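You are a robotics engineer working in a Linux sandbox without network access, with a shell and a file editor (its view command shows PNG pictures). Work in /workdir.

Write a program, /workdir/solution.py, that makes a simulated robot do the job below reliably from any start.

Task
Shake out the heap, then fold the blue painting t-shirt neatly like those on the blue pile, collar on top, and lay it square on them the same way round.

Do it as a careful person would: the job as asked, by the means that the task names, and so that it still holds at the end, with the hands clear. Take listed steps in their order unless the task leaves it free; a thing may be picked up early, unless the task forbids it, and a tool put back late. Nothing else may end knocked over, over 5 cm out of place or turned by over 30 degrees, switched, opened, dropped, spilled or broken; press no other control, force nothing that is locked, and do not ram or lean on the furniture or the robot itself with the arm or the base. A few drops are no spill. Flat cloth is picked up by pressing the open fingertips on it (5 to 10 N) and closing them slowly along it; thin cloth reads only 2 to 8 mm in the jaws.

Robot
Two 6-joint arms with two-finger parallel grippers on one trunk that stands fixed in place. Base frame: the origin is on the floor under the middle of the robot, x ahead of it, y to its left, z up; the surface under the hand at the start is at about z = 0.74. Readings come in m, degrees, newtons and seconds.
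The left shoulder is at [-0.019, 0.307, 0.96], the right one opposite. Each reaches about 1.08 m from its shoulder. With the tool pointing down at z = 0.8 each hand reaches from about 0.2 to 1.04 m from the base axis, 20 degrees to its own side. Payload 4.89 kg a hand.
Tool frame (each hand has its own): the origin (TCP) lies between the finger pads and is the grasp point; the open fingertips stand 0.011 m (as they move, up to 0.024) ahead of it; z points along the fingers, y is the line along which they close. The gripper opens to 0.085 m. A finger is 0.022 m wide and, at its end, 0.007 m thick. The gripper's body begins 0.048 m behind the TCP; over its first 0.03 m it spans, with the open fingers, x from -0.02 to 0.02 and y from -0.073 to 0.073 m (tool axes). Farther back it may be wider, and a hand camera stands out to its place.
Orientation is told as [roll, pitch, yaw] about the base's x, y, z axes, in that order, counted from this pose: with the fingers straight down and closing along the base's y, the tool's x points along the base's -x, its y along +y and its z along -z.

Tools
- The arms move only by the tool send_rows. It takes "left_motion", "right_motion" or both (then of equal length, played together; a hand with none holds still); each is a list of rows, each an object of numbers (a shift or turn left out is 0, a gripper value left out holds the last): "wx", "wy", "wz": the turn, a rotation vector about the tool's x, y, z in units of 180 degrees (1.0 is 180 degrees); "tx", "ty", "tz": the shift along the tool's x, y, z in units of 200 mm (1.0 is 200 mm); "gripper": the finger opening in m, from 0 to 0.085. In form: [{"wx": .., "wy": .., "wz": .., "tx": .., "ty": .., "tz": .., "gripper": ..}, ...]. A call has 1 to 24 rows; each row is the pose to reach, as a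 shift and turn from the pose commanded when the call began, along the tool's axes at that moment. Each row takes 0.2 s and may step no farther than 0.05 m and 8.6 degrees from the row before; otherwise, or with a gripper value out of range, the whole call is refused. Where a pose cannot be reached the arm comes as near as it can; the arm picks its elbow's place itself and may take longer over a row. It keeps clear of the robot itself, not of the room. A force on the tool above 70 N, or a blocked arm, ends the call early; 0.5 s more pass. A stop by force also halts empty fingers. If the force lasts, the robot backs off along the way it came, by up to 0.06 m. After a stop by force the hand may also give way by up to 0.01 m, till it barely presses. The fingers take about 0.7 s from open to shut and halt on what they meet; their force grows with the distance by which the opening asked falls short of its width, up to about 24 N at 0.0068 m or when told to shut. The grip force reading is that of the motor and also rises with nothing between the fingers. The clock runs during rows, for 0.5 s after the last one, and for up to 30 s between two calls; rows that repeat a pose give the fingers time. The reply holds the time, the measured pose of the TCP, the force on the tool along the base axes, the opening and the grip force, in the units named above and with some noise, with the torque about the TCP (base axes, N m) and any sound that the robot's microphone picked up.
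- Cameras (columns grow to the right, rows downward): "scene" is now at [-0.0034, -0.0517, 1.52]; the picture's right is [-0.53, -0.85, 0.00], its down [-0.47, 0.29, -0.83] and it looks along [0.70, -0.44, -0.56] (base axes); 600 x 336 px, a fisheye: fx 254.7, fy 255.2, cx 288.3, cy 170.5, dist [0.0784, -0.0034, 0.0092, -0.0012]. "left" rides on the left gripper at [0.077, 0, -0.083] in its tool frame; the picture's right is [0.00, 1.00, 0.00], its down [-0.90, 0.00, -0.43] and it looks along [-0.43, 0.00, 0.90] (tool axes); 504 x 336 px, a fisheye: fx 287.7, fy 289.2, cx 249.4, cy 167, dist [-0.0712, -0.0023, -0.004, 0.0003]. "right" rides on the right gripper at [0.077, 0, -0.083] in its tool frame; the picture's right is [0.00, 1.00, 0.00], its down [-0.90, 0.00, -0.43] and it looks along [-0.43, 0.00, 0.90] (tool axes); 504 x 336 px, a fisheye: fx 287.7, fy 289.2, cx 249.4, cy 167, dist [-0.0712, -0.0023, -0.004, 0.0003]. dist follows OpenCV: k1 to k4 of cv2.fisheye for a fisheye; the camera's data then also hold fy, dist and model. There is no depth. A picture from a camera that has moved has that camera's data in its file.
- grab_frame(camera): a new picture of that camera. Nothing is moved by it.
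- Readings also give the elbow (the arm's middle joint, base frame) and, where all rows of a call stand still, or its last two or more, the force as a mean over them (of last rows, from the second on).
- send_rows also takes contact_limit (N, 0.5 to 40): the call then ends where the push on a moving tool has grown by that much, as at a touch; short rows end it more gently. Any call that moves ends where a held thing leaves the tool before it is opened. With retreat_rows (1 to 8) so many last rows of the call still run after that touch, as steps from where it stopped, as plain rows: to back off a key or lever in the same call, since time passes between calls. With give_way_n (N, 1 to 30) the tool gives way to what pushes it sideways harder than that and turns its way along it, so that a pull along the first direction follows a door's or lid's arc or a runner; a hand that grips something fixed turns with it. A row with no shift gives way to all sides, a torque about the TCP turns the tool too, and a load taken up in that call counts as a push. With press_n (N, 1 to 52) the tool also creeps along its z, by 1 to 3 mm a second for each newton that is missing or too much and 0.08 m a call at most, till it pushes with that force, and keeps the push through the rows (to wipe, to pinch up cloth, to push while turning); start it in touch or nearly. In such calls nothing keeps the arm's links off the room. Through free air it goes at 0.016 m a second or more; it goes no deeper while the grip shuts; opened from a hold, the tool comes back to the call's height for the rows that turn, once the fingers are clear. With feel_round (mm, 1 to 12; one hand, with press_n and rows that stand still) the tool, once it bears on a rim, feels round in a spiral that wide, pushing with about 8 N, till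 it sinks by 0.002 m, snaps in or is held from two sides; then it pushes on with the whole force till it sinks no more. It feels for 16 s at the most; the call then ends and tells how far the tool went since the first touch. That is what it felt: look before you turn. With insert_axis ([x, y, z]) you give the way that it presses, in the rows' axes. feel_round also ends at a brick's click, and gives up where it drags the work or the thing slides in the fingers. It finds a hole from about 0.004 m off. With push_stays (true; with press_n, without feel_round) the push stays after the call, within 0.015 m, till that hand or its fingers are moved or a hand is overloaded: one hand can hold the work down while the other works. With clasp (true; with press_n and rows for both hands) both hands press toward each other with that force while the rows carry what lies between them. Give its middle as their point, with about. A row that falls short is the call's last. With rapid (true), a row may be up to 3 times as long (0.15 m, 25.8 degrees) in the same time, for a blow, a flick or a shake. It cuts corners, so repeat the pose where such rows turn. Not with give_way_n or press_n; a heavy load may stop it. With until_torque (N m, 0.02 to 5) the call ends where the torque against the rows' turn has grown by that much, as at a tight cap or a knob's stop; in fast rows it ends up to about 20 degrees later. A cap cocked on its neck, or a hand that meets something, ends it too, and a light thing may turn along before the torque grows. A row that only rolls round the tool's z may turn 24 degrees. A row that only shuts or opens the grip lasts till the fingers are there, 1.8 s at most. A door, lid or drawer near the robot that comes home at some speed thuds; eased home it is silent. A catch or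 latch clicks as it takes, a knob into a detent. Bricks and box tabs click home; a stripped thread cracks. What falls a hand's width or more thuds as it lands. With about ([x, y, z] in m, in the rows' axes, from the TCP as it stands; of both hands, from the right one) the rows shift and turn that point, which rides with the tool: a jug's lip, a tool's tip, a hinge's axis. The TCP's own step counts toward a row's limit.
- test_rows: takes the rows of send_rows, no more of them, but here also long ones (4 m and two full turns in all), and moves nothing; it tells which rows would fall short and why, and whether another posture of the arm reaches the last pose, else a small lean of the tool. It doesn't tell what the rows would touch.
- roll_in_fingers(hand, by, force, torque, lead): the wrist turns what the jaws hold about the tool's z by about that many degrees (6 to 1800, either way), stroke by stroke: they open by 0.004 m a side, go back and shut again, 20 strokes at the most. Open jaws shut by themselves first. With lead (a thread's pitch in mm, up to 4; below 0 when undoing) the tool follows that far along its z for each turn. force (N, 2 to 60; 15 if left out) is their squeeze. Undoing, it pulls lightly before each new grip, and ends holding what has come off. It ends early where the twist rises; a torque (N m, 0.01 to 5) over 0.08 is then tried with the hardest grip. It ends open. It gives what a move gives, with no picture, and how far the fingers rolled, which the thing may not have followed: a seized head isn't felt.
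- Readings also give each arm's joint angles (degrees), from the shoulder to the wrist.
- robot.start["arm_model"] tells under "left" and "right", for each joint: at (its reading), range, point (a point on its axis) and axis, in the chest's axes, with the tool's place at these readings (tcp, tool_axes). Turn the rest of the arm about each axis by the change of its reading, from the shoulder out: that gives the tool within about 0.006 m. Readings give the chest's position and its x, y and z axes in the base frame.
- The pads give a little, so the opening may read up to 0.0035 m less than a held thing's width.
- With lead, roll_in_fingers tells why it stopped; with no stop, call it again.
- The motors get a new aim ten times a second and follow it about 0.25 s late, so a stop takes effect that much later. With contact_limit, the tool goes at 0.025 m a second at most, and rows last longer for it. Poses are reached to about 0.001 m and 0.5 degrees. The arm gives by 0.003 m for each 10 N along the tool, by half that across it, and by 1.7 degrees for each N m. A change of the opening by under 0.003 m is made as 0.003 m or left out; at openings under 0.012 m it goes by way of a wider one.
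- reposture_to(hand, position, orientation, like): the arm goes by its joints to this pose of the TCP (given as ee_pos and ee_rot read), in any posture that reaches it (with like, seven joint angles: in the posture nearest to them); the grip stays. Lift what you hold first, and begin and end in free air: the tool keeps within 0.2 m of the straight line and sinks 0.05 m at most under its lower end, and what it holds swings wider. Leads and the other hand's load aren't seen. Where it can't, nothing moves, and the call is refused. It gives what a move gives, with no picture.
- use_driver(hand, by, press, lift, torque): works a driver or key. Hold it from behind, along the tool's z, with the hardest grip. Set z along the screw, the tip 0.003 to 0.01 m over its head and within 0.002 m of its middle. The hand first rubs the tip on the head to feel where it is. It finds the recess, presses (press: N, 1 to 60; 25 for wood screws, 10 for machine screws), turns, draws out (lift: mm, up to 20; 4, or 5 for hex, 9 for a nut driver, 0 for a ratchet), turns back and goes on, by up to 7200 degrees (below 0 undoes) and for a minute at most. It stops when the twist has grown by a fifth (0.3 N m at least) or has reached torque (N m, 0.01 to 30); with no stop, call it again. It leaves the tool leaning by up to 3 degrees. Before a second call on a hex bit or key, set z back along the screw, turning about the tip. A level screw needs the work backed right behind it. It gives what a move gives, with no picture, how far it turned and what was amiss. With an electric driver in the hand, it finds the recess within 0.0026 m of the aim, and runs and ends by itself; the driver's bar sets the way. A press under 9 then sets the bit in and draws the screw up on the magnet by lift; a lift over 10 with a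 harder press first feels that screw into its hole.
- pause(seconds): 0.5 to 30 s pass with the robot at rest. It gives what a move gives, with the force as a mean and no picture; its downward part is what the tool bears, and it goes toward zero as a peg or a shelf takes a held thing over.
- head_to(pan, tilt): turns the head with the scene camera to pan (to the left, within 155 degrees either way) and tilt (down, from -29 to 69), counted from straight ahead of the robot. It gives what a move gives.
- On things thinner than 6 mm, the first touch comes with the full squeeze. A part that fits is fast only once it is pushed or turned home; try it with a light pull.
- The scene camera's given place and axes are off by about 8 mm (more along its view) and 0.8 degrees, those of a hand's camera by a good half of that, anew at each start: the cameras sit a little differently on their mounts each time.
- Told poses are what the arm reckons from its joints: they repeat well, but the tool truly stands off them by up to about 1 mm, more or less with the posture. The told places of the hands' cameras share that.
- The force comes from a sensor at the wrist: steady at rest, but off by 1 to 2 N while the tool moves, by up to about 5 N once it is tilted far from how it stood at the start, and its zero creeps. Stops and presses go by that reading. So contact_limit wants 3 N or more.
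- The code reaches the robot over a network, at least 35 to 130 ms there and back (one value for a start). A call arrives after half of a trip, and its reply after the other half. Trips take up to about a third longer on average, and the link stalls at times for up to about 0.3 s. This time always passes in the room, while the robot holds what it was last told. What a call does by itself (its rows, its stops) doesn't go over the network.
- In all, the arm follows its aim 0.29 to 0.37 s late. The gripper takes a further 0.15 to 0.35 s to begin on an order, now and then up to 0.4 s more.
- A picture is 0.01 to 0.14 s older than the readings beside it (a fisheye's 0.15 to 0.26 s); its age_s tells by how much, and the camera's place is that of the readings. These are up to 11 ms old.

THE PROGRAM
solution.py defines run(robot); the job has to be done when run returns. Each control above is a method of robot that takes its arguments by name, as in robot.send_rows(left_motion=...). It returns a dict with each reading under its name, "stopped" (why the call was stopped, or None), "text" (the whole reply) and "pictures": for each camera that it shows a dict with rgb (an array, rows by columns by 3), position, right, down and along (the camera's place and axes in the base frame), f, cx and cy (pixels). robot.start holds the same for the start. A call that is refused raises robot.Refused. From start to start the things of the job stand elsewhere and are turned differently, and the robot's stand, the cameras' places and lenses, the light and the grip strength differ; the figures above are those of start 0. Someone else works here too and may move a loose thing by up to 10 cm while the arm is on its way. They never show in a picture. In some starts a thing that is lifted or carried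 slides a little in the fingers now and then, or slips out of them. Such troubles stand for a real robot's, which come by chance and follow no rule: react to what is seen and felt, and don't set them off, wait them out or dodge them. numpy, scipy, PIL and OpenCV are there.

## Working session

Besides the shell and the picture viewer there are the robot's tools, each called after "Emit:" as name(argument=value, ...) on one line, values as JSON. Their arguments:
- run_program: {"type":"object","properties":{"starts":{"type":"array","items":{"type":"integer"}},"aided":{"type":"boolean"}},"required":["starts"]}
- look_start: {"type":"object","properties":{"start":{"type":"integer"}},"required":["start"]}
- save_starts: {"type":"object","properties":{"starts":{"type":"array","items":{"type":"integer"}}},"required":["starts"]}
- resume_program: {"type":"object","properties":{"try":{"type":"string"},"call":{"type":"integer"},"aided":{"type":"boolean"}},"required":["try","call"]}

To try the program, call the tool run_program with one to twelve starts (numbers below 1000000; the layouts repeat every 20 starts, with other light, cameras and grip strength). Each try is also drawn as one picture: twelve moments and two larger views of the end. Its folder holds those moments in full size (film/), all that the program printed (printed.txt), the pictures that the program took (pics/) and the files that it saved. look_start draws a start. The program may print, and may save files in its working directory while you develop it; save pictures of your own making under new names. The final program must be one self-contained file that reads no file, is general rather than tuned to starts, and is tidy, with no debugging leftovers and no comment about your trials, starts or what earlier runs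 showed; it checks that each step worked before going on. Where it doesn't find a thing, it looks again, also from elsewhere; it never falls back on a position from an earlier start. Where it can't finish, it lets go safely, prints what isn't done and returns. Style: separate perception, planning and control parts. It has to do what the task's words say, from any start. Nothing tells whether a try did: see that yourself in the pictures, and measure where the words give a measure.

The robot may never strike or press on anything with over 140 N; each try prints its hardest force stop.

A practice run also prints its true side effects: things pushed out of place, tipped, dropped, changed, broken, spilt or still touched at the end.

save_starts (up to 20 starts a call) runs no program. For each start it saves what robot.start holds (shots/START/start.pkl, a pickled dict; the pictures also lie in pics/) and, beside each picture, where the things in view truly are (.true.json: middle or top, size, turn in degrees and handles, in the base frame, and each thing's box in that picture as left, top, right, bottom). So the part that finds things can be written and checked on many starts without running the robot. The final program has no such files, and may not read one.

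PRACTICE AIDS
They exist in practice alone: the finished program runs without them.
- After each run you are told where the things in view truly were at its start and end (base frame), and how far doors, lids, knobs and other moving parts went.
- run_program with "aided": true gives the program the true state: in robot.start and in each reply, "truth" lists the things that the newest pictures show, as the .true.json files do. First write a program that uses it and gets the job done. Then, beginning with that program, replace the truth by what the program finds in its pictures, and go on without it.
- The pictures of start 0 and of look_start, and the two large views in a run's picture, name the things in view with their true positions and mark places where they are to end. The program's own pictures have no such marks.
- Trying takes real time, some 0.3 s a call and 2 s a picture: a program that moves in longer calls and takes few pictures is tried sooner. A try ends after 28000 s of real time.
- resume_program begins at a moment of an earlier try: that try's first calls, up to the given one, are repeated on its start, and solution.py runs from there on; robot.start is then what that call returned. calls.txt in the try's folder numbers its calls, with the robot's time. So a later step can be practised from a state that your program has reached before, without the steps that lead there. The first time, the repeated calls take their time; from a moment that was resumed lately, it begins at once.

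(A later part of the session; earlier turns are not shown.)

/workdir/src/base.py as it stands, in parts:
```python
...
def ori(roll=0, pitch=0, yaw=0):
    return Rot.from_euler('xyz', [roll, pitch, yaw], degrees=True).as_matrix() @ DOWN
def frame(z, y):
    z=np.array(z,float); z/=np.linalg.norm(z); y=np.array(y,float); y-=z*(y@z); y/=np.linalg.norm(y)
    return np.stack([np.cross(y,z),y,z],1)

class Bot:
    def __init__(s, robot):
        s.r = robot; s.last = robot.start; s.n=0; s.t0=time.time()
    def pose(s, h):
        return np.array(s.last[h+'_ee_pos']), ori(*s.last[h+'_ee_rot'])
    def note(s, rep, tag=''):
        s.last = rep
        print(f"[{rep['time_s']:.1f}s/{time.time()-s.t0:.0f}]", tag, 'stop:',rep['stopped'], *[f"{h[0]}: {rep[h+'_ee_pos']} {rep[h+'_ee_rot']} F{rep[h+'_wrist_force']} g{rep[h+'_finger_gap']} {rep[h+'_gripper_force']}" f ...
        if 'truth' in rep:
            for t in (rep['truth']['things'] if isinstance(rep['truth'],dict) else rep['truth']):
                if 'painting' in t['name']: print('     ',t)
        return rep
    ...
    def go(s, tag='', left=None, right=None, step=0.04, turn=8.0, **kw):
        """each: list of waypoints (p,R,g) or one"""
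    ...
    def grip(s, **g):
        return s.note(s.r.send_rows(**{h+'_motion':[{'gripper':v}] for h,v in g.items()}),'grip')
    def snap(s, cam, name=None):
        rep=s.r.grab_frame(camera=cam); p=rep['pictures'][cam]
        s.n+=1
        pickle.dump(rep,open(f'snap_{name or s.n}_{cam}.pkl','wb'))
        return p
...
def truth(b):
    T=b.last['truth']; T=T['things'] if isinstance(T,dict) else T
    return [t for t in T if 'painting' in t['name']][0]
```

```bash
cd /workdir; ls -la --time-style=full-iso runs/*/printed.txt runs/*/solution.py; for d in runs/00[3-6]*; do echo $d; grep '^\[' $d/printed.txt | sed 's/l: .* r: /r: /'; done
```

```text
-rw-r--r-- 1 agent agent 5443 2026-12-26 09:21:15.449458998 +0000 runs/002_start0/printed.txt
-rw-r--r-- 1 agent agent 3787 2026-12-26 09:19:34.218338522 +0000 runs/002_start0/solution.py
-rw-r--r-- 1 agent agent 3268 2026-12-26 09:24:55.033834750 +0000 runs/003_start0/printed.txt
-rw-r--r-- 1 agent agent 5669 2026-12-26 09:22:57.865169314 +0000 runs/003_start0/solution.py
-rw-r--r-- 1 agent agent 3269 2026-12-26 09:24:49.585926175 +0000 runs/003_start1/printed.txt
-rw-r--r-- 1 agent agent 5669 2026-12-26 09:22:58.399331032 +0000 runs/003_start1/solution.py
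-rw-r--r-- 1 agent agent 3283 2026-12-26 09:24:35.560524041 +0000 runs/003_start4/printed.txt
-rw-r--r-- 1 agent agent 5669 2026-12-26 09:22:58.096338950 +0000 runs/003_start4/solution.py
-rw-r--r-- 1 agent agent 3274 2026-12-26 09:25:54.912377188 +0000 runs/003_start9/printed.txt
-rw-r--r-- 1 agent agent 5669 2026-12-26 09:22:57.662806046 +0000 runs/003_start9/solution.py
runs/003_start0
[1.1s/1] head stop: None r: [0.4203, -0.529, 1.0613] [-0.1, 0.0, 0.1] F[-0.1, -0.1, -0.2] g0.0853 0.0 []
[4.0s/7] above stop: None r: [0.5449, -0.3047, 0.8003] [0.0, 0.2, 44.8] F[-0.7, 0.0, 0.1] g0.0395 0.1 []
[5.0s/16] down stop: None r: [0.5458, -0.305, 0.7656] [0.1, -0.3, 45.3] F[0.1, -0.1, 4.5] g0.04 0.1 []
[8.9s/56] press stop: None r: [0.5455, -0.3049, 0.7677] [-0.3, -0.4, 45.3] F[-0.1, -0.5, 6.9] g0.004 24.2 []
[11.1s/86] up stop: None r: [0.4835, -0.351, 1.4173] [0.2, 0.2, -0.1] F[0.2, 0.0, -0.2] g0.0035 23.8 []
[14.2s/116] shake stop: None r: [0.4832, -0.3511, 1.4188] [0.1, 0.2, -0.2] F[0.0, 0.3, 0.1] g0.004 23.5 []
runs/003_start1
[1.2s/1] head stop: None r: [0.4527, -0.5086, 1.055] [0.0, 0.0, 0.1] F[-0.1, -0.1, -0.1] g0.0851 0.1 []
[4.2s/4] above stop: None r: [0.63, -0.4098, 0.9002] [0.1, -0.1, 0.0] F[-0.2, -0.1, -0.1] g0.0405 0.0 []
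[5.5s/8] down stop: None r: [0.6297, -0.4106, 0.8302] [-0.1, 0.1, 0.0] F[0.0, 0.2, -0.5] g0.0405 0.0 []
[11.2s/58] grip stop: None r: [0.6298, -0.4105, 0.8302] [-0.3, 0.2, 0.0] F[-0.2, 0.0, -0.7] g0.0029 5.1 []
[13.2s/82] up stop: None r: [0.4785, -0.3523, 1.4201] [0.0, -0.3, 0.0] F[-0.9, 0.6, -1.0] g0.0029 5.6 []
[16.3s/110] shake stop: None r: [0.479, -0.3521, 1.4199] [0.2, -0.1, 0.0] F[0.0, -0.3, -0.4] g0.0029 5.9 []
runs/003_start4
[1.3s/1] head stop: None r: [0.5059, -0.5689, 1.0777] [0.0, -0.1, 0.0] F[0.0, 0.0, 0.0] g0.0852 0.1 []
[4.3s/4] above stop: None r: [0.6298, -0.3695, 0.9004] [0.0, 0.1, 0.0] F[-0.6, -0.7, -0.1] g0.0396 0.0 []
[5.5s/8] down stop: None r: [0.6302, -0.3705, 0.8354] [0.1, 0.1, 0.0] F[-0.9, -0.1, 0.3] g0.0396 0.2 []
[8.2s/38] grip stop: None r: [0.63, -0.3704, 0.8351] [0.1, 0.0, 0.0] F[-0.9, -0.2, 0.3] g0.0052 25.8 []
[10.4s/62] up stop: None r: [0.4792, -0.3483, 1.4187] [-0.1, -0.1, 0.0] F[-1.2, 0.0, -0.6] g0.0052 26.0 []
[13.7s/97] shake stop: None r: [0.479, -0.3483, 1.4195] [-0.1, -0.1, 0.0] F[-1.2, 0.0, -1.1] g0.0052 26.1 []
runs/003_start9
[1.3s/1] head stop: None r: [0.4453, -0.5946, 1.0322] [0.0, 0.0, 0.1] F[0.1, 0.0, 0.1] g0.085 0.2 []
[4.3s/9] above stop: None r: [0.5551, -0.3053, 0.7996] [-0.2, -0.1, 44.9] F[-0.4, -0.1, 1.2] g0.0402 0.0 []
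[5.3s/22] down stop: None r: [0.557, -0.3059, 0.7708] [-0.5, -0.2, 44.8] F[0.9, -2.3, 14.8] g0.0413 3.7 []
[13.8s/127] press stop: None r: [0.5551, -0.3051, 0.7758] [0.1, 0.0, 45.1] F[0.6, -0.3, 6.3] g0.0043 42.8 []
[16.0s/151] up stop: None r: [0.4812, -0.3488, 1.4164] [-0.2, 0.1, 0.2] F[0.8, 0.5, -0.5] g0.0043 43.2 []
[19.2s/176] shake stop: None r: [0.4811, -0.3493, 1.4179] [-0.2, 0.1, 0.2] F[0.7, 0.2, -0.1] g0.0043 42.9 []
```

```bash
cd /workdir; cat > sheet.py <<'E'
import sys, glob, pickle, re, numpy as np, cv2
from PIL import Image
def sheet(ims, out, cols=4, scale=1.0, labels=None):
    H=max(i.shape[0] for i in ims); W=max(i.shape[1] for i in ims)
    rows=(len(ims)+cols-1)//cols
    S=np.zeros((rows*H,cols*W,3),'u1')
    for k,i in enumerate(ims):
        r,c=divmod(k,cols); S[r*H:r*H+i.shape[0],c*W:c*W+i.shape[1]]=i if i.ndim==3 else i[...,None]
        if labels: cv2.putText(S,str(labels[k]),(c*W+4,r*H+16),0,0.5,(255,0,0),1,cv2.LINE_AA)
    if scale!=1: S=cv2.resize(S,None,fx=scale,fy=scale,interpolation=cv2.INTER_AREA if scale<1 else cv2.INTER_CUBIC)
    Image.fromarray(S).save(out)
if __name__=='__main__':
    cols=int(sys.argv[1]); scale=float(sys.argv[2]); fs=[]
    for a in sys.argv[3:]: fs+=sorted(glob.glob(a))
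    sheet([np.array(Image.open(f).convert('RGB')) for f in fs],'view/s.png',cols,scale,[re.sub(r'runs/|pics/|.png|.jpg','',f) for f in fs])
E
python3 sheet.py 4 1 'runs/003_start*/pics/01[0-9]_*.png' 'runs/003_start*/pics/00[1-6]_right.png'
```

```text
(no output)
```

View /workdir/view/s.png

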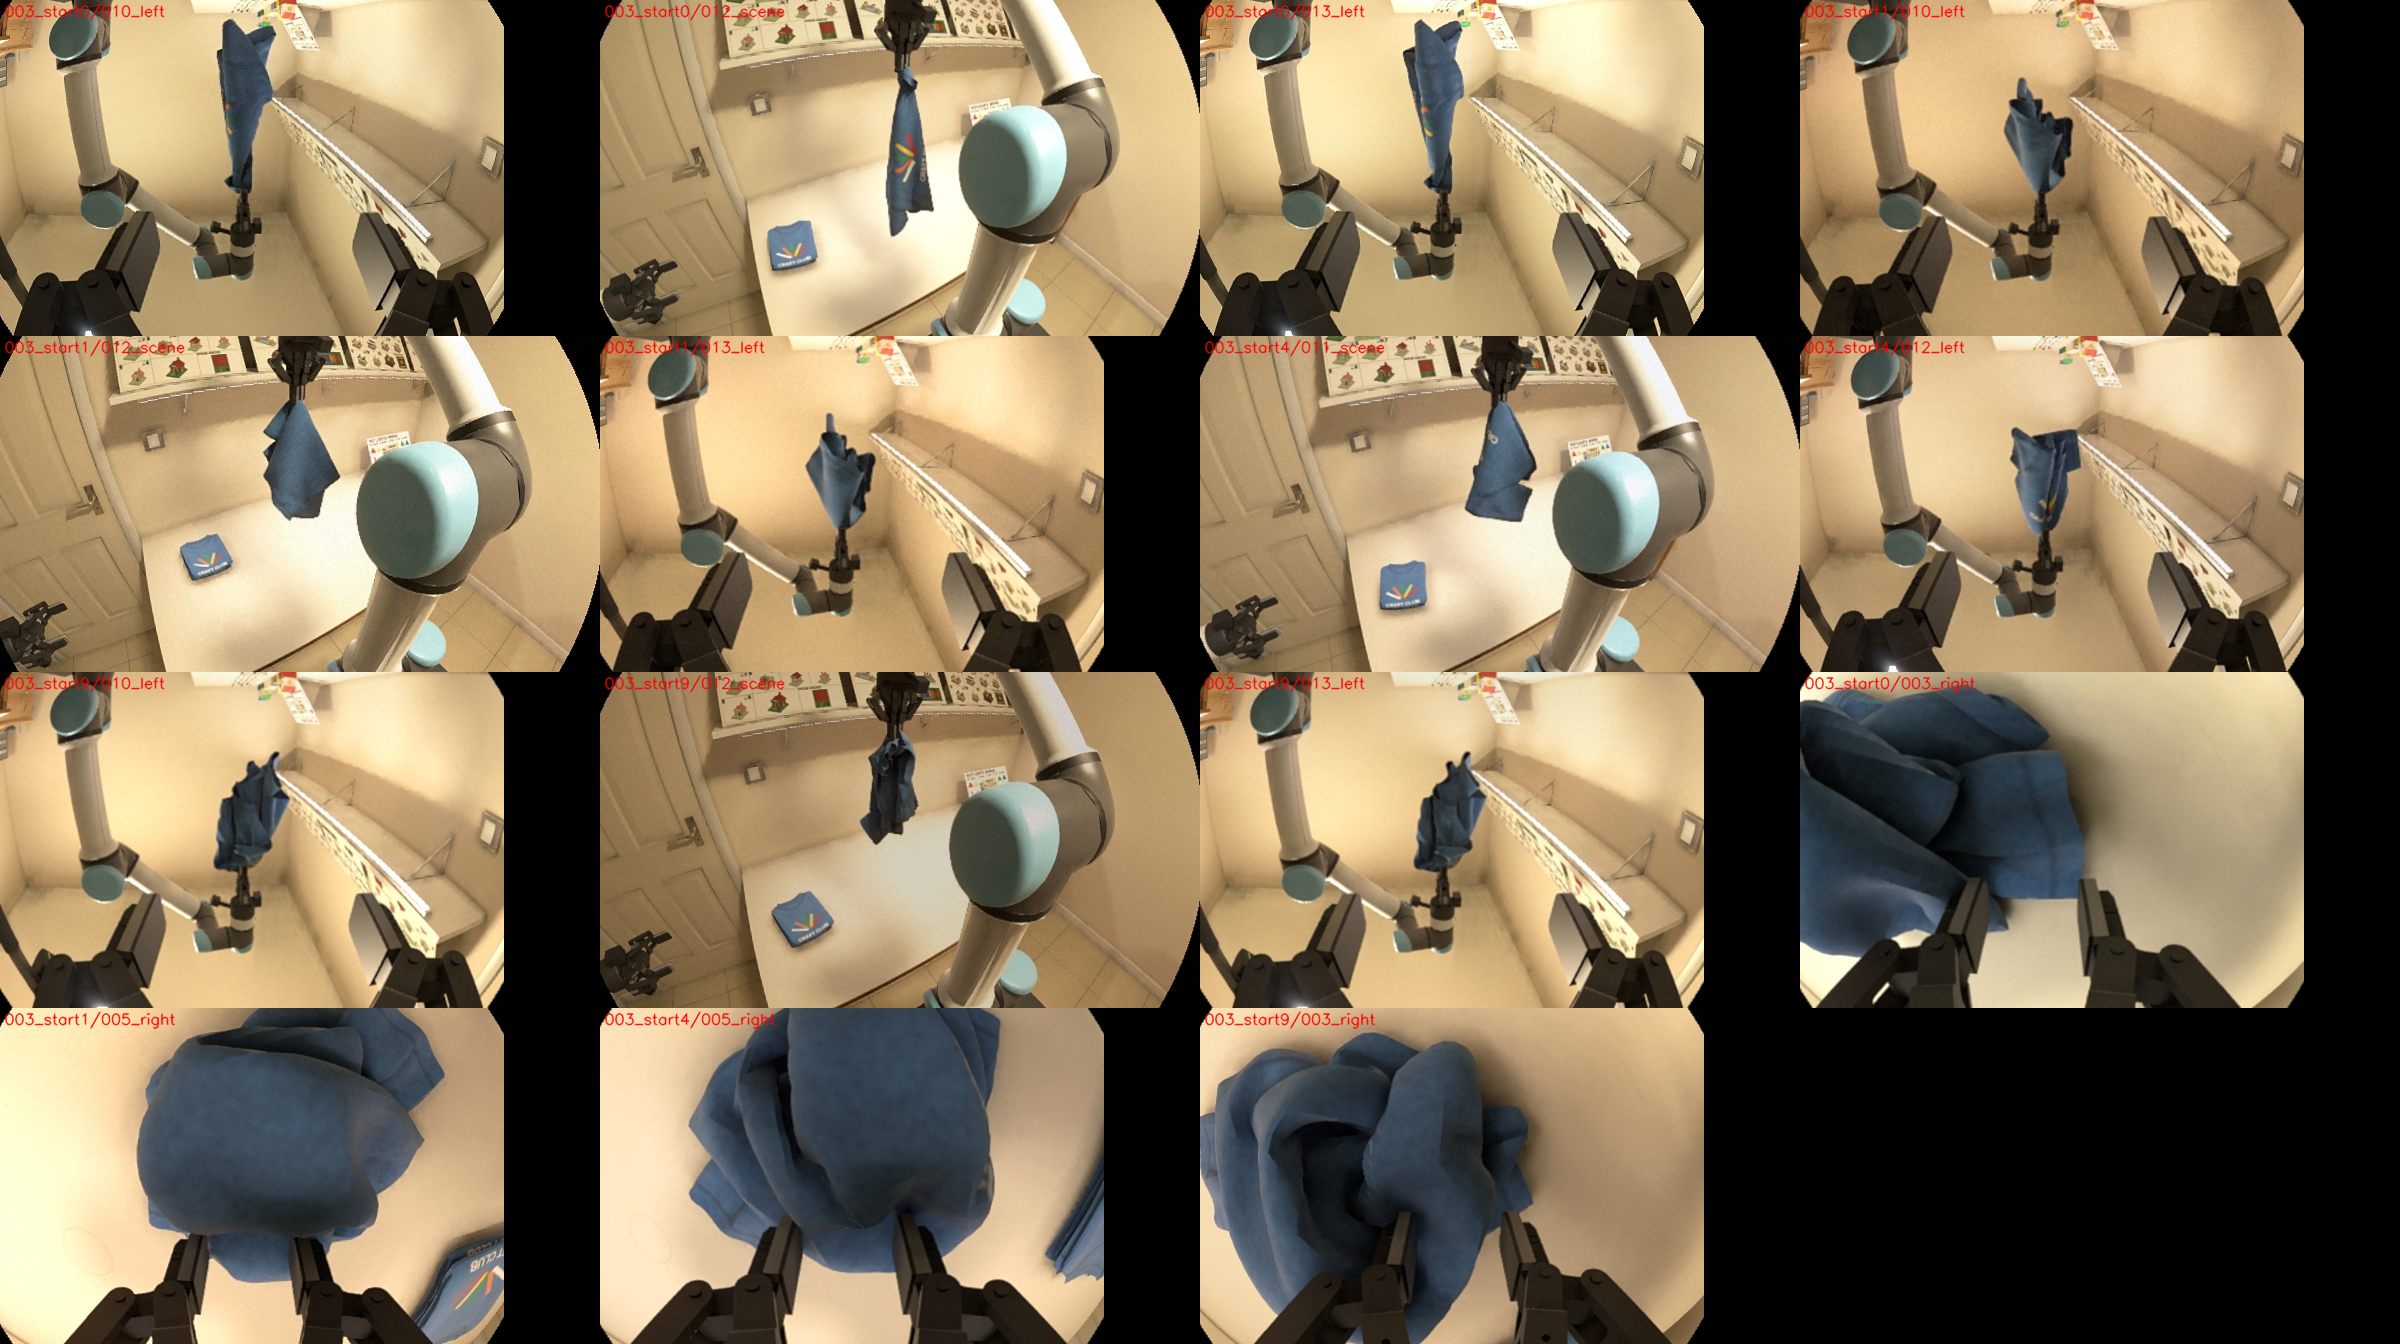

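```bash
cd /workdir; python3 - <<'E'
s=open('src/base.py').read()
s=s.replace('''class Bot:''','''_print=print
def print(*a):
    with open('log.txt','a') as f: _print(*a,file=f)
class Bot:''')
s=s.replace("print('     ',t)","print('     own',t['own_corners'],'neck',t['neck'],'open',t['lies_open'],'top',t['top_z'], {k:v for k,v in t.items() if k not in ('name','centre','corners','top_z','own_corners','lies_open','neck','box')})")
open('src/base.py','w').write(s)
E
cat > e.py <<'E'
def run(robot):
    b=Bot(robot)
    t=truth(b); c=np.array(t['own_corners'][3]); print(c)
    R=frame([0.3,-1,0],[1,0.3,0])
    c=np.array([0.424,-0.312,0.975])
    b.go('pre',left=(c-R[:,2]*0.12,R,0.085),step=0.1,rapid=True)
    b.snap('left'); b.snap('scene')
    c=np.array(truth(b)['own_corners'][3])+[0,0,0.012]
    b.go('in',left=(c+R[:,2]*0.005,R,0.085))
    b.snap('left')
    b.grip(left=0)
    b.snap('left')
    b.go('spread',left=[([0.48,-0.12,1.1],ori(-45,0,0),None),([0.52,-0.1,1.2],ori(-30,0,0),None)],right=[([0.5,-0.42,1.28],ori(15,0,0),None),([0.52,-0.51,1.2],ori(30,0,0),None)],step=0.06,turn=12,rapid=True)
    b.snap('scene')
    b.go('spread',left=([0.52,-0.085,1.2],None,None))
    b.snap('scene')
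E
cat src/base.py e.py > solution.py
```

```text
(no output)
```

Emit:
resume_program(try="runs/003_start0", call=11, aided=true)

```text
start 0: the program ran to its end; ended at 24 s after 11 calls; force stops 0; side effects: smock is still touched; picture: runs/004_start0/film.png
truly, at the start (base frame, m): blue painting t-shirt middle [0.592, -0.39, 0.772], its own corners (two of the hem, then the upper outer ends) [[0.671, -0.384, 0.741], [0.599, -0.393, 0.741], [0.543, -0.291, 0.741], [0.647, -0.466, 0.741]], the middle of its top edge [0.508, -0.366, 0.745], 20% lying open; folded blue t-shirt middle [0.705, -0.018, 0.771], turned -97.0 degrees; folded blue t-shirt middle [0.715, -0.022, 0.75], turned -99.0 degrees
truly, at the end (base frame, m): blue painting t-shirt middle [0.487, -0.448, 0.998], its own corners (two of the hem, then the upper outer ends) [[0.551, -0.484, 0.785], [0.549, -0.441, 0.942], [0.515, -0.441, 1.232], [0.453, -0.417, 0.801]], the middle of its top edge [0.534, -0.468, 1.016], 10% lying open; folded blue t-shirt middle [0.705, -0.018, 0.771], turned -97.0 degrees; folded blue t-shirt middle [0.715, -0.022, 0.75], turned -99.0 degrees
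```

```bash
cd /workdir; d=$(ls -d runs/* | tail -1); cat $d/log.txt; python3 sheet.py 3 1 "$d/pics/*.png"
```

```text
[ 0.422 -0.311  0.968]
[16.6s/10] pre stop: None l: [0.3916, -0.1205, 1.0093] [-162.0, -86.3, 86.6] F[2.6, 2.8, -1.0] g0.0853 0.0 r: [0.4835, -0.3518, 1.418] [0.2, 0.2, -0.2] F[-0.2, 0.0, 0.6] g0.004 24.0 []
     own [[0.516, -0.395, 0.95], [0.522, -0.36, 1.107], [0.492, -0.351, 1.396], [0.429, -0.316, 0.967]] neck [0.506, -0.385, 1.18] open 0.09 top 1.41 {}
[18.3s/21] in stop: None l: [0.4116, -0.2204, 0.9934] [-143.0, -85.8, 68.4] F[3.1, 2.5, -1.1] g0.0853 0.1 r: [0.4836, -0.3514, 1.418] [0.2, 0.2, -0.2] F[-0.8, 0.2, 0.7] g0.004 23.9 []
     own [[0.519, -0.397, 0.95], [0.524, -0.361, 1.107], [0.493, -0.351, 1.396], [0.433, -0.318, 0.966]] neck [0.506, -0.385, 1.18] open 0.1 top 1.41 {}
[20.2s/32] grip stop: None l: [0.4116, -0.2204, 0.9935] [-143.0, -85.8, 68.4] F[3.3, 2.5, -0.9] g0.0 19.5 r: [0.4837, -0.3512, 1.418] [0.1, 0.2, -0.2] F[-0.3, -0.3, 0.7] g0.004 23.9 []
     own [[0.519, -0.397, 0.95], [0.524, -0.361, 1.107], [0.493, -0.351, 1.396], [0.432, -0.317, 0.966]] neck [0.506, -0.385, 1.18] open 0.1 top 1.41 {}
[22.8s/51] spread stop: None l: [0.4809, -0.1188, 1.1042] [-44.5, -0.2, 0.3] F[0.7, 1.0, 0.7] g0.0 19.3 r: [0.5062, -0.4497, 1.2535] [19.8, 0.1, 0.0] F[-0.6, 1.9, -1.5] g0.004 24.4 []
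     own [[0.552, -0.5, 0.788], [0.551, -0.458, 0.943], [0.515, -0.442, 1.232], [0.459, -0.432, 0.8]] neck [0.533, -0.481, 1.017] open 0.09 top 1.246 {}
[23.8s/60] spread stop: None l: [0.4818, -0.1169, 1.1081] [-44.7, -0.5, 0.8] F[1.2, 1.2, -0.1] g0.0 19.3 r: [0.5064, -0.4495, 1.2534] [19.8, 0.1, 0.1] F[-0.3, 1.8, -1.2] g0.004 23.5 []
     own [[0.549, -0.475, 0.784], [0.547, -0.437, 0.942], [0.515, -0.441, 1.232], [0.45, -0.41, 0.802]] neck [0.534, -0.465, 1.015] open 0.09 top 1.246 {}
```

View /workdir/view/s.png

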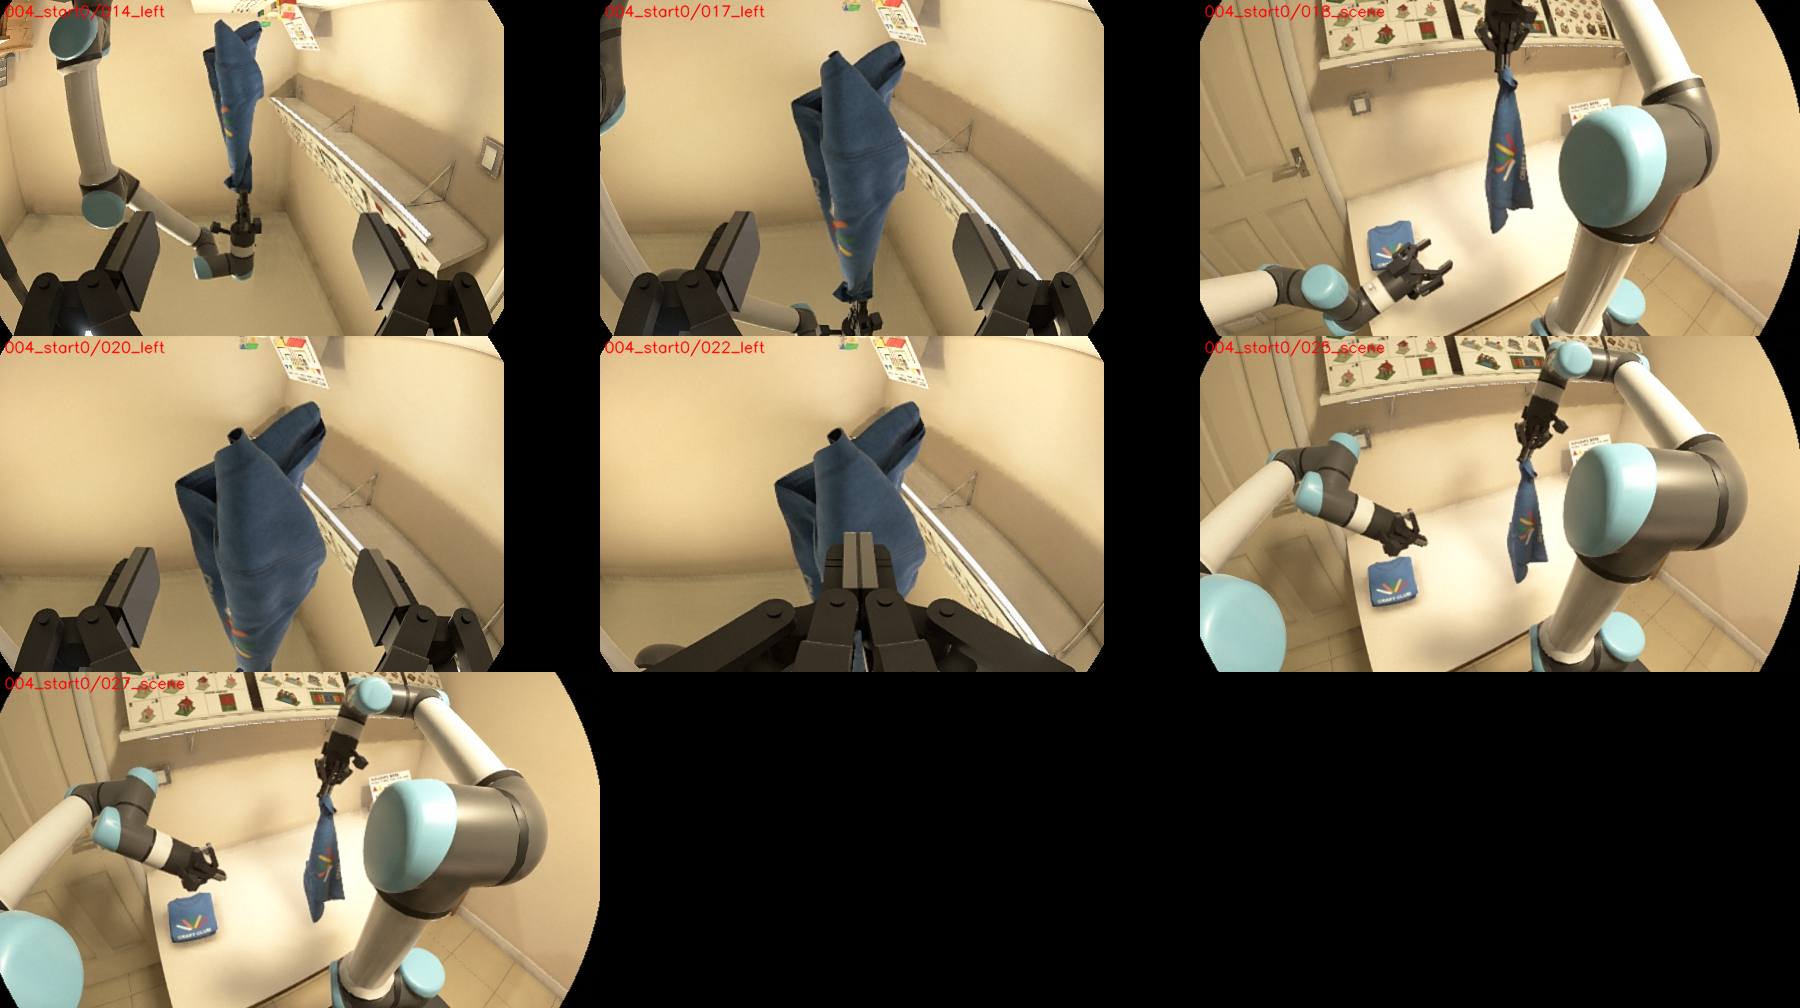

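```bash
cd /workdir; python3 - <<'E'
import pickle,glob
for f in sorted(glob.glob('runs/004_start0/snap_*.pkl'))[:4]:
    r=pickle.load(open(f,'rb')); print(f, r['left_ee_pos'], r['left_joint angles'], r['left_elbow'], r['right_joint angles'])
print(r['text'])
E
cat > e.py <<'E'
def run(robot):
    b=Bot(robot)
    R=frame([0.3,-1,0],[1,0.3,0])
    c=np.array([0.424,-0.312,0.975])
    for P in [(c-R[:,2]*0.12,R,None),(c,R,None)]:
        r=robot.test_rows(left_motion=b.rows('left',[P])); print(r['text']); print({k:v for k,v in r.items() if k not in robot.start})
    r=robot.test_rows(right_motion=b.rows('right',[([0.52,-0.51,1.2],ori(30,0,0),None)]),left_motion=b.rows('left',[([0.52,-0.1,1.2],ori(-30,0,0),None)])); print(r['text'])
E
cat src/base.py e.py > solution.py
```

```text
Traceback (most recent call last):
  File "<stdin>", line 3, in <module>
KeyError: 'left_ee_pos'
```

Emit:
resume_program(try="runs/003_start0", call=11, aided=true)

```text
start 0: the program ran to its end; ended at 15 s after 3 calls; force stops 0; side effects: smock is still touched; picture: runs/005_start0/film.png
truly, at the start (base frame, m): blue painting t-shirt middle [0.592, -0.39, 0.772], its own corners (two of the hem, then the upper outer ends) [[0.671, -0.384, 0.741], [0.599, -0.393, 0.741], [0.543, -0.291, 0.741], [0.647, -0.466, 0.741]], the middle of its top edge [0.508, -0.366, 0.745], 20% lying open; folded blue t-shirt middle [0.705, -0.018, 0.771], turned -97.0 degrees; folded blue t-shirt middle [0.715, -0.022, 0.75], turned -99.0 degrees
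truly, at the end (base frame, m): blue painting t-shirt middle [0.464, -0.356, 1.163], its own corners (two of the hem, then the upper outer ends) [[0.524, -0.396, 0.951], [0.527, -0.36, 1.108], [0.493, -0.351, 1.396], [0.436, -0.319, 0.966]], the middle of its top edge [0.509, -0.384, 1.181], 10% lying open
```

```bash
cd /workdir; d=$(ls -d runs/* | tail -1); cat $d/log.txt
```

```text
left hand would fall short: row 1 (row 1: joint 6 at its end (1 is at the shoulder); short by 0.082 m and 4.0 degrees; another posture of the arm reaches the last pose)
{'left hand would fall short': 'row 1 (row 1: joint 6 at its end (1 is at the shoulder); short by 0.082 m and 4.0 degrees; another posture of the arm reaches the last pose)'}
left hand would fall short: row 1 (row 1: joint 6 at its end (1 is at the shoulder); short by 0.18 m and 5.0 degrees; another posture of the arm reaches the last pose)
{'left hand would fall short': 'row 1 (row 1: joint 6 at its end (1 is at the shoulder); short by 0.18 m and 5.0 degrees; another posture of the arm reaches the last pose)'}
every row is in reach
```

```bash
cd /workdir; cat > kin.py <<'E'
import pickle, numpy as np
from scipy.spatial.transform import Rotation as Rot
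S=pickle.load(open('/workdir/shots/0/start.pkl','rb')); M=S['arm_model']; CH=np.array([0,0,0.96])
DOWN = np.diag([-1.0, 1.0, -1.0])
def ori(roll=0, pitch=0, yaw=0):
    return Rot.from_euler('xyz', [roll, pitch, yaw], degrees=True).as_matrix() @ DOWN
def frame(z, y):
    z=np.array(z,float); z/=np.linalg.norm(z); y=np.array(y,float); y-=z*(y@z); y/=np.linalg.norm(y)
    return np.stack([np.cross(y,z),y,z],1)
IDX=[0,1,3,4,5,6]
def rv(a,t):
    K=np.array([[0,-a[2],a[1]],[a[2],0,-a[0]],[-a[1],a[0],0]]); return np.eye(3)+np.sin(t)*K+(1-np.cos(t))*K@K
def fk(h,q):
    m=M[h]; R=np.eye(3); t=np.zeros(3); pts=[]; axs=[]
    for k,i in enumerate(IDX):
        a=np.array(m['axis'][i]); a=a/np.linalg.norm(a); p=np.array(m['point'][i])
        pts.append(R@p+t+CH); axs.append(R@a)
        Ri=rv(a,np.radians(q[k]-m['at'][i])); t=R@(p-Ri@p)+t; R=R@Ri
    return R@np.array(m['tcp'])+t+CH, R@np.array(m['tool_axes']).T, np.array(pts), np.array(axs)
def ik(h,p,R,q,it=40):
    q=np.array(q,float); rg=np.array(M[h]['range'])[IDX]
    for _ in range(it):
        p0,R0,pts,axs=fk(h,q)
        e=np.r_[p-p0,0.3*Rot.from_matrix(R@R0.T).as_rotvec()]
        if np.linalg.norm(e)<2e-4: break
        J=np.vstack([np.cross(axs,p0-pts).T,0.3*axs.T])
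        d=np.degrees(J.T@np.linalg.solve(J@J.T+1e-4*np.eye(6),e)); d*=min(1,10/np.abs(d).max())
        q=np.clip(q+d,rg[:,0],rg[:,1])
    return q,np.linalg.norm(e)
def home(h): return np.array(M[h]['at'])[IDX]
def track(h,ways,q=None,verbose=True):
    q=home(h) if q is None else q; worst=0
    for p,R in ways:
        p=np.array(p,float); p0,R0,_,_=fk(h,q); w=Rot.from_matrix(R0.T@R).as_rotvec()
        n=int(max(np.linalg.norm(p-p0)/0.05,np.linalg.norm(w)/0.15))+1; e=0; j6=[]
        for i in range(1,n+1):
            q,ei=ik(h,p0+(p-p0)*i/n,R0@Rot.from_rotvec(w*i/n).as_matrix(),q); e=max(e,ei); j6.append(q[4])
        worst=max(worst,e)
        if verbose: print(h,p,'q',q.round(),'err',round(e,3),'j6',round(min(j6)),round(max(j6)),'elbow',fk(h,q)[2][2].round(2))
    return q,worst
if __name__=='__main__':
    track('left',[([0.4,0.25,1.1],frame([0.15,-1,0],[1,0,0])),([0.42,-0.31,0.97],frame([0.3,-1,0],[1,0.3,0]))])
    track('left',[([0.4,-0.05,1.1],frame([0.6,-1,0],[1,0,0])),([0.42,-0.31,0.97],frame([0.5,-1,0],[1,0.3,0]))])
    for lean in (0,20,30,45):
        out=[]
        for x in (0.35,0.4,0.5,0.6,0.7,0.8,0.9):
            q=home('left'); last=None
            for y in np.arange(0.1,-0.8,-0.01):
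                d=np.array([x-0.06,y-0.42,0]); d/=np.linalg.norm(d); a=np.radians(lean)
                R=Rot.from_rotvec(np.cross([0,0,-1],d)*a).as_matrix()@ori()
                q,e=ik('left',np.array([x,y,0.76]),R,q,100)
                if e<1e-3 and q[2]>10: last=y
            out.append((x,round(float(last),2)))
        print(lean,out)
E
python3 kin.py
```

```text
left [0.4  0.25 1.1 ] q [ -38.   -9.  126.   27.   30. -175.] err 0.026 j6 18 89 elbow [0.01 0.37 1.38]
left [ 0.42 -0.31  0.97] q [  46.   36.   91.   37.  -63. -175.] err 0.026 j6 -63 21 elbow [0.23 0.24 1.31]
left [ 0.4  -0.05  1.1 ] q [ 27.  21. 135. 246.  58.   0.] err 0.0 j6 58 91 elbow [0.19 0.34 1.36]
left [ 0.42 -0.31  0.97] q [ 50.  55.  93. 238.  77.   0.] err 0.0 j6 63 77 elbow [0.28 0.15 1.2 ]
0 [(0.35, -0.45), (0.4, -0.43), (0.5, -0.39), (0.6, -0.32), (0.7, -0.24), (0.8, -0.13), (0.9, 0.04)]
20 [(0.35, -0.53), (0.4, -0.52), (0.5, -0.47), (0.6, -0.42), (0.7, -0.34), (0.8, -0.25), (0.9, -0.12)]
30 [(0.35, -0.56), (0.4, -0.55), (0.5, -0.51), (0.6, -0.45), (0.7, -0.38), (0.8, -0.29), (0.9, -0.17)]
45 [(0.35, -0.59), (0.4, -0.58), (0.5, -0.54), (0.6, -0.49), (0.7, -0.42), (0.8, -0.33), (0.9, -0.22)]
```

```bash
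cd /workdir; cat >> src/base.py <<'E'
def rpy(R):
    return [float(a) for a in Rot.from_matrix(R@DOWN.T).as_euler('xyz',degrees=True)]
E
cat > e.py <<'E'
def run(robot):
    b=Bot(robot)
    R=frame([0.5,-1,-0.15],[1,0.5,0])
    c=np.array([0.43,-0.316,0.98])
    b.note(robot.reposture_to(hand='left',position=[float(v) for v in c-R[:,2]*0.12],orientation=rpy(R),like=[45,45,0,100,238,77,0]),'rep')
    c=np.array(truth(b)['own_corners'][3])+[0,0,0.012]
    b.go('in',left=(c+R[:,2]*0.008,R,0.085))
    b.snap('left')
    b.grip(left=0)
    b.snap('left')
    b.go('spread',left=[([0.48,-0.15,1.1],ori(-45,0,0),None),([0.55,-0.1,1.17],ori(-30,0,0),None)],right=[([0.5,-0.42,1.28],ori(15,0,0),None),([0.55,-0.51,1.17],ori(30,0,0),None)],step=0.045,turn=8)
    b.snap('scene')
    b.go('spread',left=([0.55,-0.085,1.17],None,None))
    b.snap('scene')
E
cat src/base.py e.py > solution.py
```

```text
(no output)
```

Emit:
resume_program(try="runs/003_start0", call=11, aided=true)

```text
start 0: the program ran to its end; ended at 30 s after 9 calls; force stops 0; side effects: smock is still touched; picture: runs/006_start0/film.png
truly, at the start (base frame, m): blue painting t-shirt middle [0.592, -0.39, 0.772], its own corners (two of the hem, then the upper outer ends) [[0.671, -0.384, 0.741], [0.599, -0.393, 0.741], [0.543, -0.291, 0.741], [0.647, -0.466, 0.741]], the middle of its top edge [0.508, -0.366, 0.745], 20% lying open; folded blue t-shirt middle [0.705, -0.018, 0.771], turned -97.0 degrees; folded blue t-shirt middle [0.715, -0.022, 0.75], turned -99.0 degrees
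truly, at the end (base frame, m): blue painting t-shirt middle [0.491, -0.263, 1.193], its own corners (two of the hem, then the upper outer ends) [[0.491, -0.247, 0.949], [0.404, -0.307, 1.098], [0.494, -0.356, 1.385], [0.553, -0.093, 1.153]], the middle of its top edge [0.52, -0.284, 1.184], 19% lying open; folded blue t-shirt middle [0.705, -0.018, 0.771], turned -97.0 degrees
```

```bash
cd /workdir; d=$(ls -d runs/* | tail -1); cat $d/log.txt; python3 sheet.py 3 1 "$d/pics/*.png"
```

```text
[22.1s/55] rep stop: None l: [0.378, -0.2091, 0.9961] [12.9, -81.4, -76.6] F[3.3, 2.3, -0.3] g0.0853 0.0 r: [0.4836, -0.3514, 1.4181] [0.1, 0.2, -0.2] F[0.2, 0.1, -0.2] g0.004 23.5 []
     own [[0.518, -0.397, 0.951], [0.523, -0.361, 1.107], [0.493, -0.351, 1.396], [0.432, -0.317, 0.967]] neck [0.506, -0.385, 1.18] open 0.09 top 1.41 {}
[23.6s/66] in stop: None l: [0.4311, -0.3142, 0.9801] [18.0, -81.4, -81.7] F[2.7, 2.2, -0.3] g0.0853 0.1 r: [0.4836, -0.3515, 1.4181] [0.1, 0.2, -0.2] F[0.1, 0.7, 0.1] g0.004 23.6 []
     own [[0.518, -0.397, 0.951], [0.524, -0.361, 1.107], [0.493, -0.351, 1.396], [0.432, -0.317, 0.967]] neck [0.505, -0.385, 1.18] open 0.09 top 1.41 {}
[27.0s/87] grip stop: None l: [0.4311, -0.314, 0.9799] [18.1, -81.4, -81.8] F[2.5, 2.5, -0.4] g0.0032 23.8 r: [0.4836, -0.3511, 1.418] [0.1, 0.2, -0.2] F[-0.2, 0.3, -0.1] g0.004 23.5 []
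     own [[0.518, -0.398, 0.95], [0.521, -0.36, 1.106], [0.493, -0.351, 1.396], [0.436, -0.323, 0.963]] neck [0.506, -0.385, 1.18] open 0.09 top 1.41 {}
[28.0s/95] spread stop: None l: [0.4341, -0.306, 0.9845] [8.8, -79.2, -72.7] F[3.4, 2.4, -1.0] g0.0032 24.1 r: [0.4844, -0.3568, 1.407] [1.3, 0.1, -0.1] F[0.8, 0.5, 0.9] g0.004 23.6 []
     own [[0.516, -0.398, 0.939], [0.52, -0.362, 1.095], [0.494, -0.356, 1.385], [0.438, -0.314, 0.967]] neck [0.505, -0.388, 1.168] open 0.1 top 1.399 {}
[30.4s/116] spread stop: None l: [0.5487, -0.0849, 1.1706] [8.9, -79.2, -72.8] F[3.1, 1.6, -1.3] g0.0032 23.6 r: [0.4846, -0.3569, 1.4067] [1.3, 0.1, -0.1] F[1.5, 0.7, 0.9] g0.004 23.5 []
     own [[0.489, -0.247, 0.949], [0.38, -0.325, 1.101], [0.494, -0.356, 1.385], [0.553, -0.093, 1.153]] neck [0.519, -0.284, 1.183] open 0.19 top 1.399 {}
```

View /workdir/view/s.png

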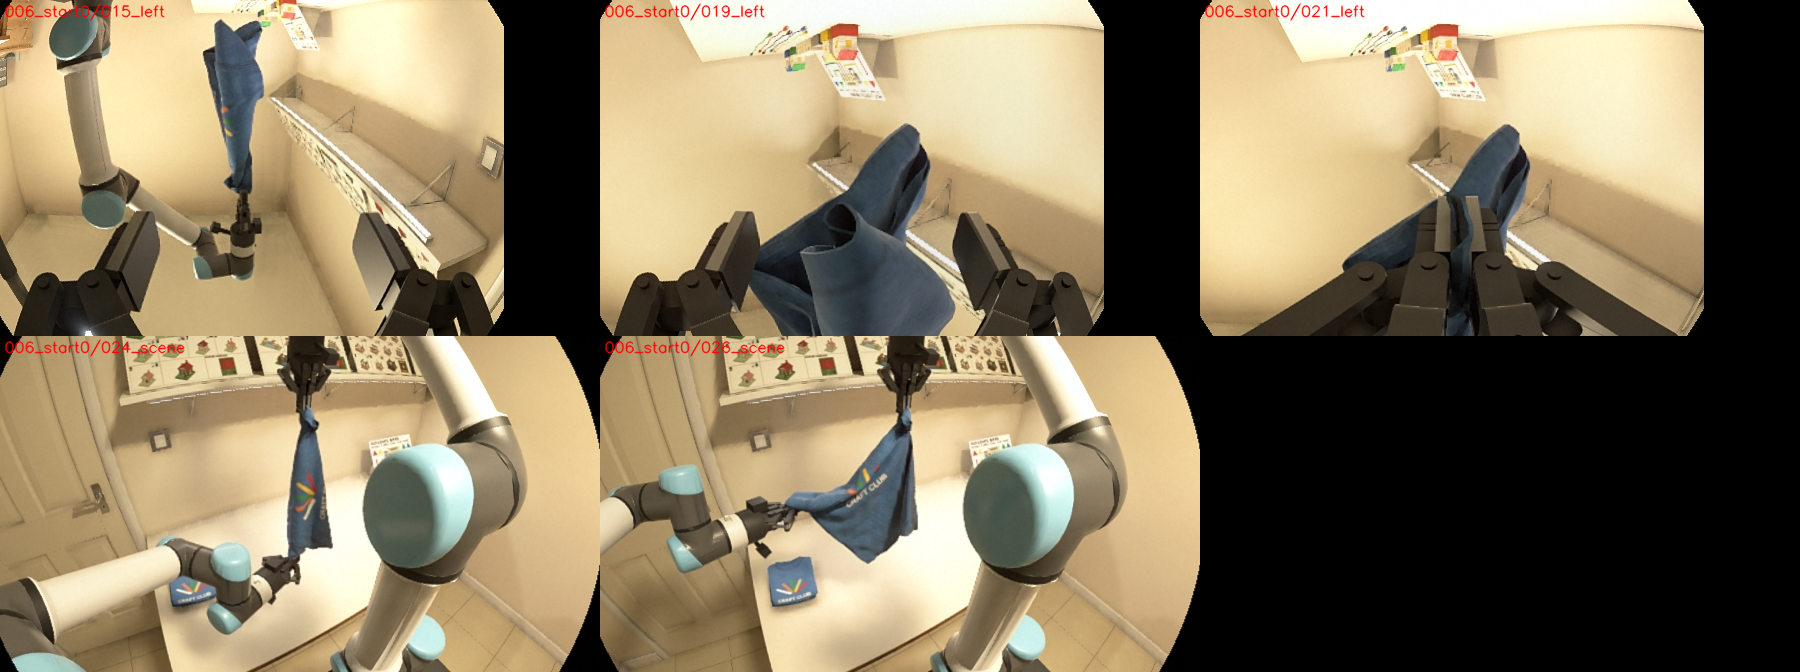

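```bash
cd /workdir; cat runs/006_start0/calls.txt | tail -12; python3 - <<'E'
s=open('src/base.py').read()
s=s.replace("        if 'truth' in rep:","""        ex={k:v for k,v in rep.items() if not (k in ('stopped','text','pictures','truth','time_s','chest position','chest axes','head pan, tilt') or 'joints allow' in k or k.split('_',1)[-1] in ('ee_pos','ee_rot','wrist_force','moment','finger_gap','gripper_force','elbow','joint angles'))}
        if ex: print('     EXTRA',ex, rep['left_joint angles'], rep['right_joint angles'])
        if 'truth' in rep:""")
open('src/base.py','w').write(s)
E
cat > e.py <<'E'
def run(robot):
    b=Bot(robot); print(robot.start['text'])
    r=b.go('spread',right=([0.55,-0.47,1.2],ori(30,0,0),None),step=0.045,turn=8); print(r['text'])
    r=b.go('spread',left=([0.55,-0.06,1.2],frame([0.3,-1,-1],[1,0.3,0]),None)); print(r['text'])
    b.snap('scene')
    r=b.go('spread',right=([0.55,-0.50,1.2],None,None)); print(r['text'])
    b.snap('scene')
E
cat src/base.py e.py > solution.py
```

```text
9 14.2 s send_rows
10 14.3 s grab_frame
11 14.3 s grab_frame
12 22.1 s reposture_to
13 23.6 s send_rows
14 23.6 s grab_frame
15 27.0 s send_rows
16 27.1 s grab_frame
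17 28.0 s send_rows
18 28.1 s grab_frame
19 30.4 s send_rows
20 30.4 s grab_frame
```

Emit:
resume_program(try="runs/006_start0", call=20, aided=true)

```text
start 0: the program ran to its end; ended at 35 s after 5 calls; force stops 0; side effects: smock is still touched; picture: runs/007_start0/film.png
truly, at the start (base frame, m): blue painting t-shirt middle [0.592, -0.39, 0.772], its own corners (two of the hem, then the upper outer ends) [[0.671, -0.384, 0.741], [0.599, -0.393, 0.741], [0.543, -0.291, 0.741], [0.647, -0.466, 0.741]], the middle of its top edge [0.508, -0.366, 0.745], 20% lying open; folded blue t-shirt middle [0.705, -0.018, 0.771], turned -97.0 degrees; folded blue t-shirt middle [0.715, -0.022, 0.75], turned -99.0 degrees
truly, at the end (base frame, m): blue painting t-shirt middle [0.542, -0.277, 1.111], its own corners (two of the hem, then the upper outer ends) [[0.553, -0.119, 0.927], [0.527, -0.414, 0.906], [0.559, -0.487, 1.18], [0.549, -0.062, 1.177]], the middle of its top edge [0.565, -0.277, 1.112], 16% lying open
```

```bash
cd /workdir; d=$(ls -d runs/* | tail -1); grep -v "^chest\|moment\|gripper_force\|finger_gap\|^time_s\|ee_pos\|ee_rot\|wrist_force\|^head" $d/log.txt; python3 sheet.py 3 1 "$d/pics/*.png"
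```

```text
taken
[32.4s/15] spread stop: None l: [0.5485, -0.0853, 1.1706] [9.0, -79.2, -72.9] F[2.6, 1.5, -1.7] g0.0032 23.9 r: [0.5487, -0.4697, 1.2001] [29.8, 0.0, 0.1] F[-0.2, 2.6, -0.5] g0.0035 23.5 []
     own [[0.525, -0.116, 0.897], [0.522, -0.417, 0.889], [0.558, -0.458, 1.18], [0.552, -0.093, 1.153]] neck [0.563, -0.266, 1.086] open 0.19 top 1.202 {}
left_joint angles: [21.2, 13.6, 0.0, 85.3, -5.4, -48.4, 168.7]
left_elbow: [0.151, 0.3769, 1.373]
right_joint angles: [-34.2, 2.3, 0.0, 79.4, 63.8, 65.8, -38.2]
right_elbow: [0.0781, -0.4241, 1.385]
right joints allow a turn about the tool's z of: [210.0, -130.0]
[34.1s/30] spread stop: None l: [0.55, -0.0624, 1.1972] [0.8, -49.5, -73.0] F[2.0, 0.4, -0.8] g0.0032 23.6 r: [0.5491, -0.4706, 1.1994] [30.1, 0.2, -0.3] F[-0.1, 2.2, -1.3] g0.004 24.0 []
     EXTRA {'left hand out of reach, approached as far as the arm can': 'row 5 (row 5: joint 4 at its end (1 is at the shoulder); short by 0.004 m and 3.0 degrees)'} [20.8, 29.8, 0.0, 47.6, -66.3, -53.7, 140.4] [-34.3, 2.4, 0.0, 79.5, 63.7, 65.6, -37.9]
     own [[0.541, -0.098, 0.918], [0.521, -0.396, 0.896], [0.558, -0.459, 1.18], [0.55, -0.062, 1.177]] neck [0.557, -0.257, 1.097] open 0.17 top 1.228 {}
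left_joint angles: [20.8, 29.8, 0.0, 47.6, -66.3, -53.7, 140.4]
left_elbow: [0.2551, 0.3381, 1.329]
left hand out of reach, approached as far as the arm can: row 5 (row 5: joint 4 at its end (1 is at the shoulder); short by 0.004 m and 3.0 degrees)
right_joint angles: [-34.3, 2.4, 0.0, 79.5, 63.7, 65.6, -37.9]
right_elbow: [0.0781, -0.4241, 1.385]
left joints allow a turn about the tool's z of: [310.0, -30.0]
[35.1s/41] spread stop: None l: [0.5497, -0.0626, 1.1971] [0.9, -49.4, -73.0] F[1.8, -1.3, -0.2] g0.0032 23.8 r: [0.5501, -0.4989, 1.2002] [30.2, 0.2, -0.3] F[-0.7, 3.9, -1.5] g0.004 23.8 []
     own [[0.553, -0.119, 0.927], [0.526, -0.413, 0.907], [0.559, -0.487, 1.18], [0.549, -0.062, 1.177]] neck [0.564, -0.277, 1.112] open 0.16 top 1.225 {}
left_joint angles: [20.8, 29.9, 0.0, 47.6, -66.2, -53.8, 140.4]
left_elbow: [0.2551, 0.3381, 1.329]
right_joint angles: [-36.9, 4.1, 0.0, 77.3, 62.2, 66.3, -40.6]
right_elbow: [0.0891, -0.4331, 1.3839]
right joints allow a turn about the tool's z of: [210.0, -130.0]
```

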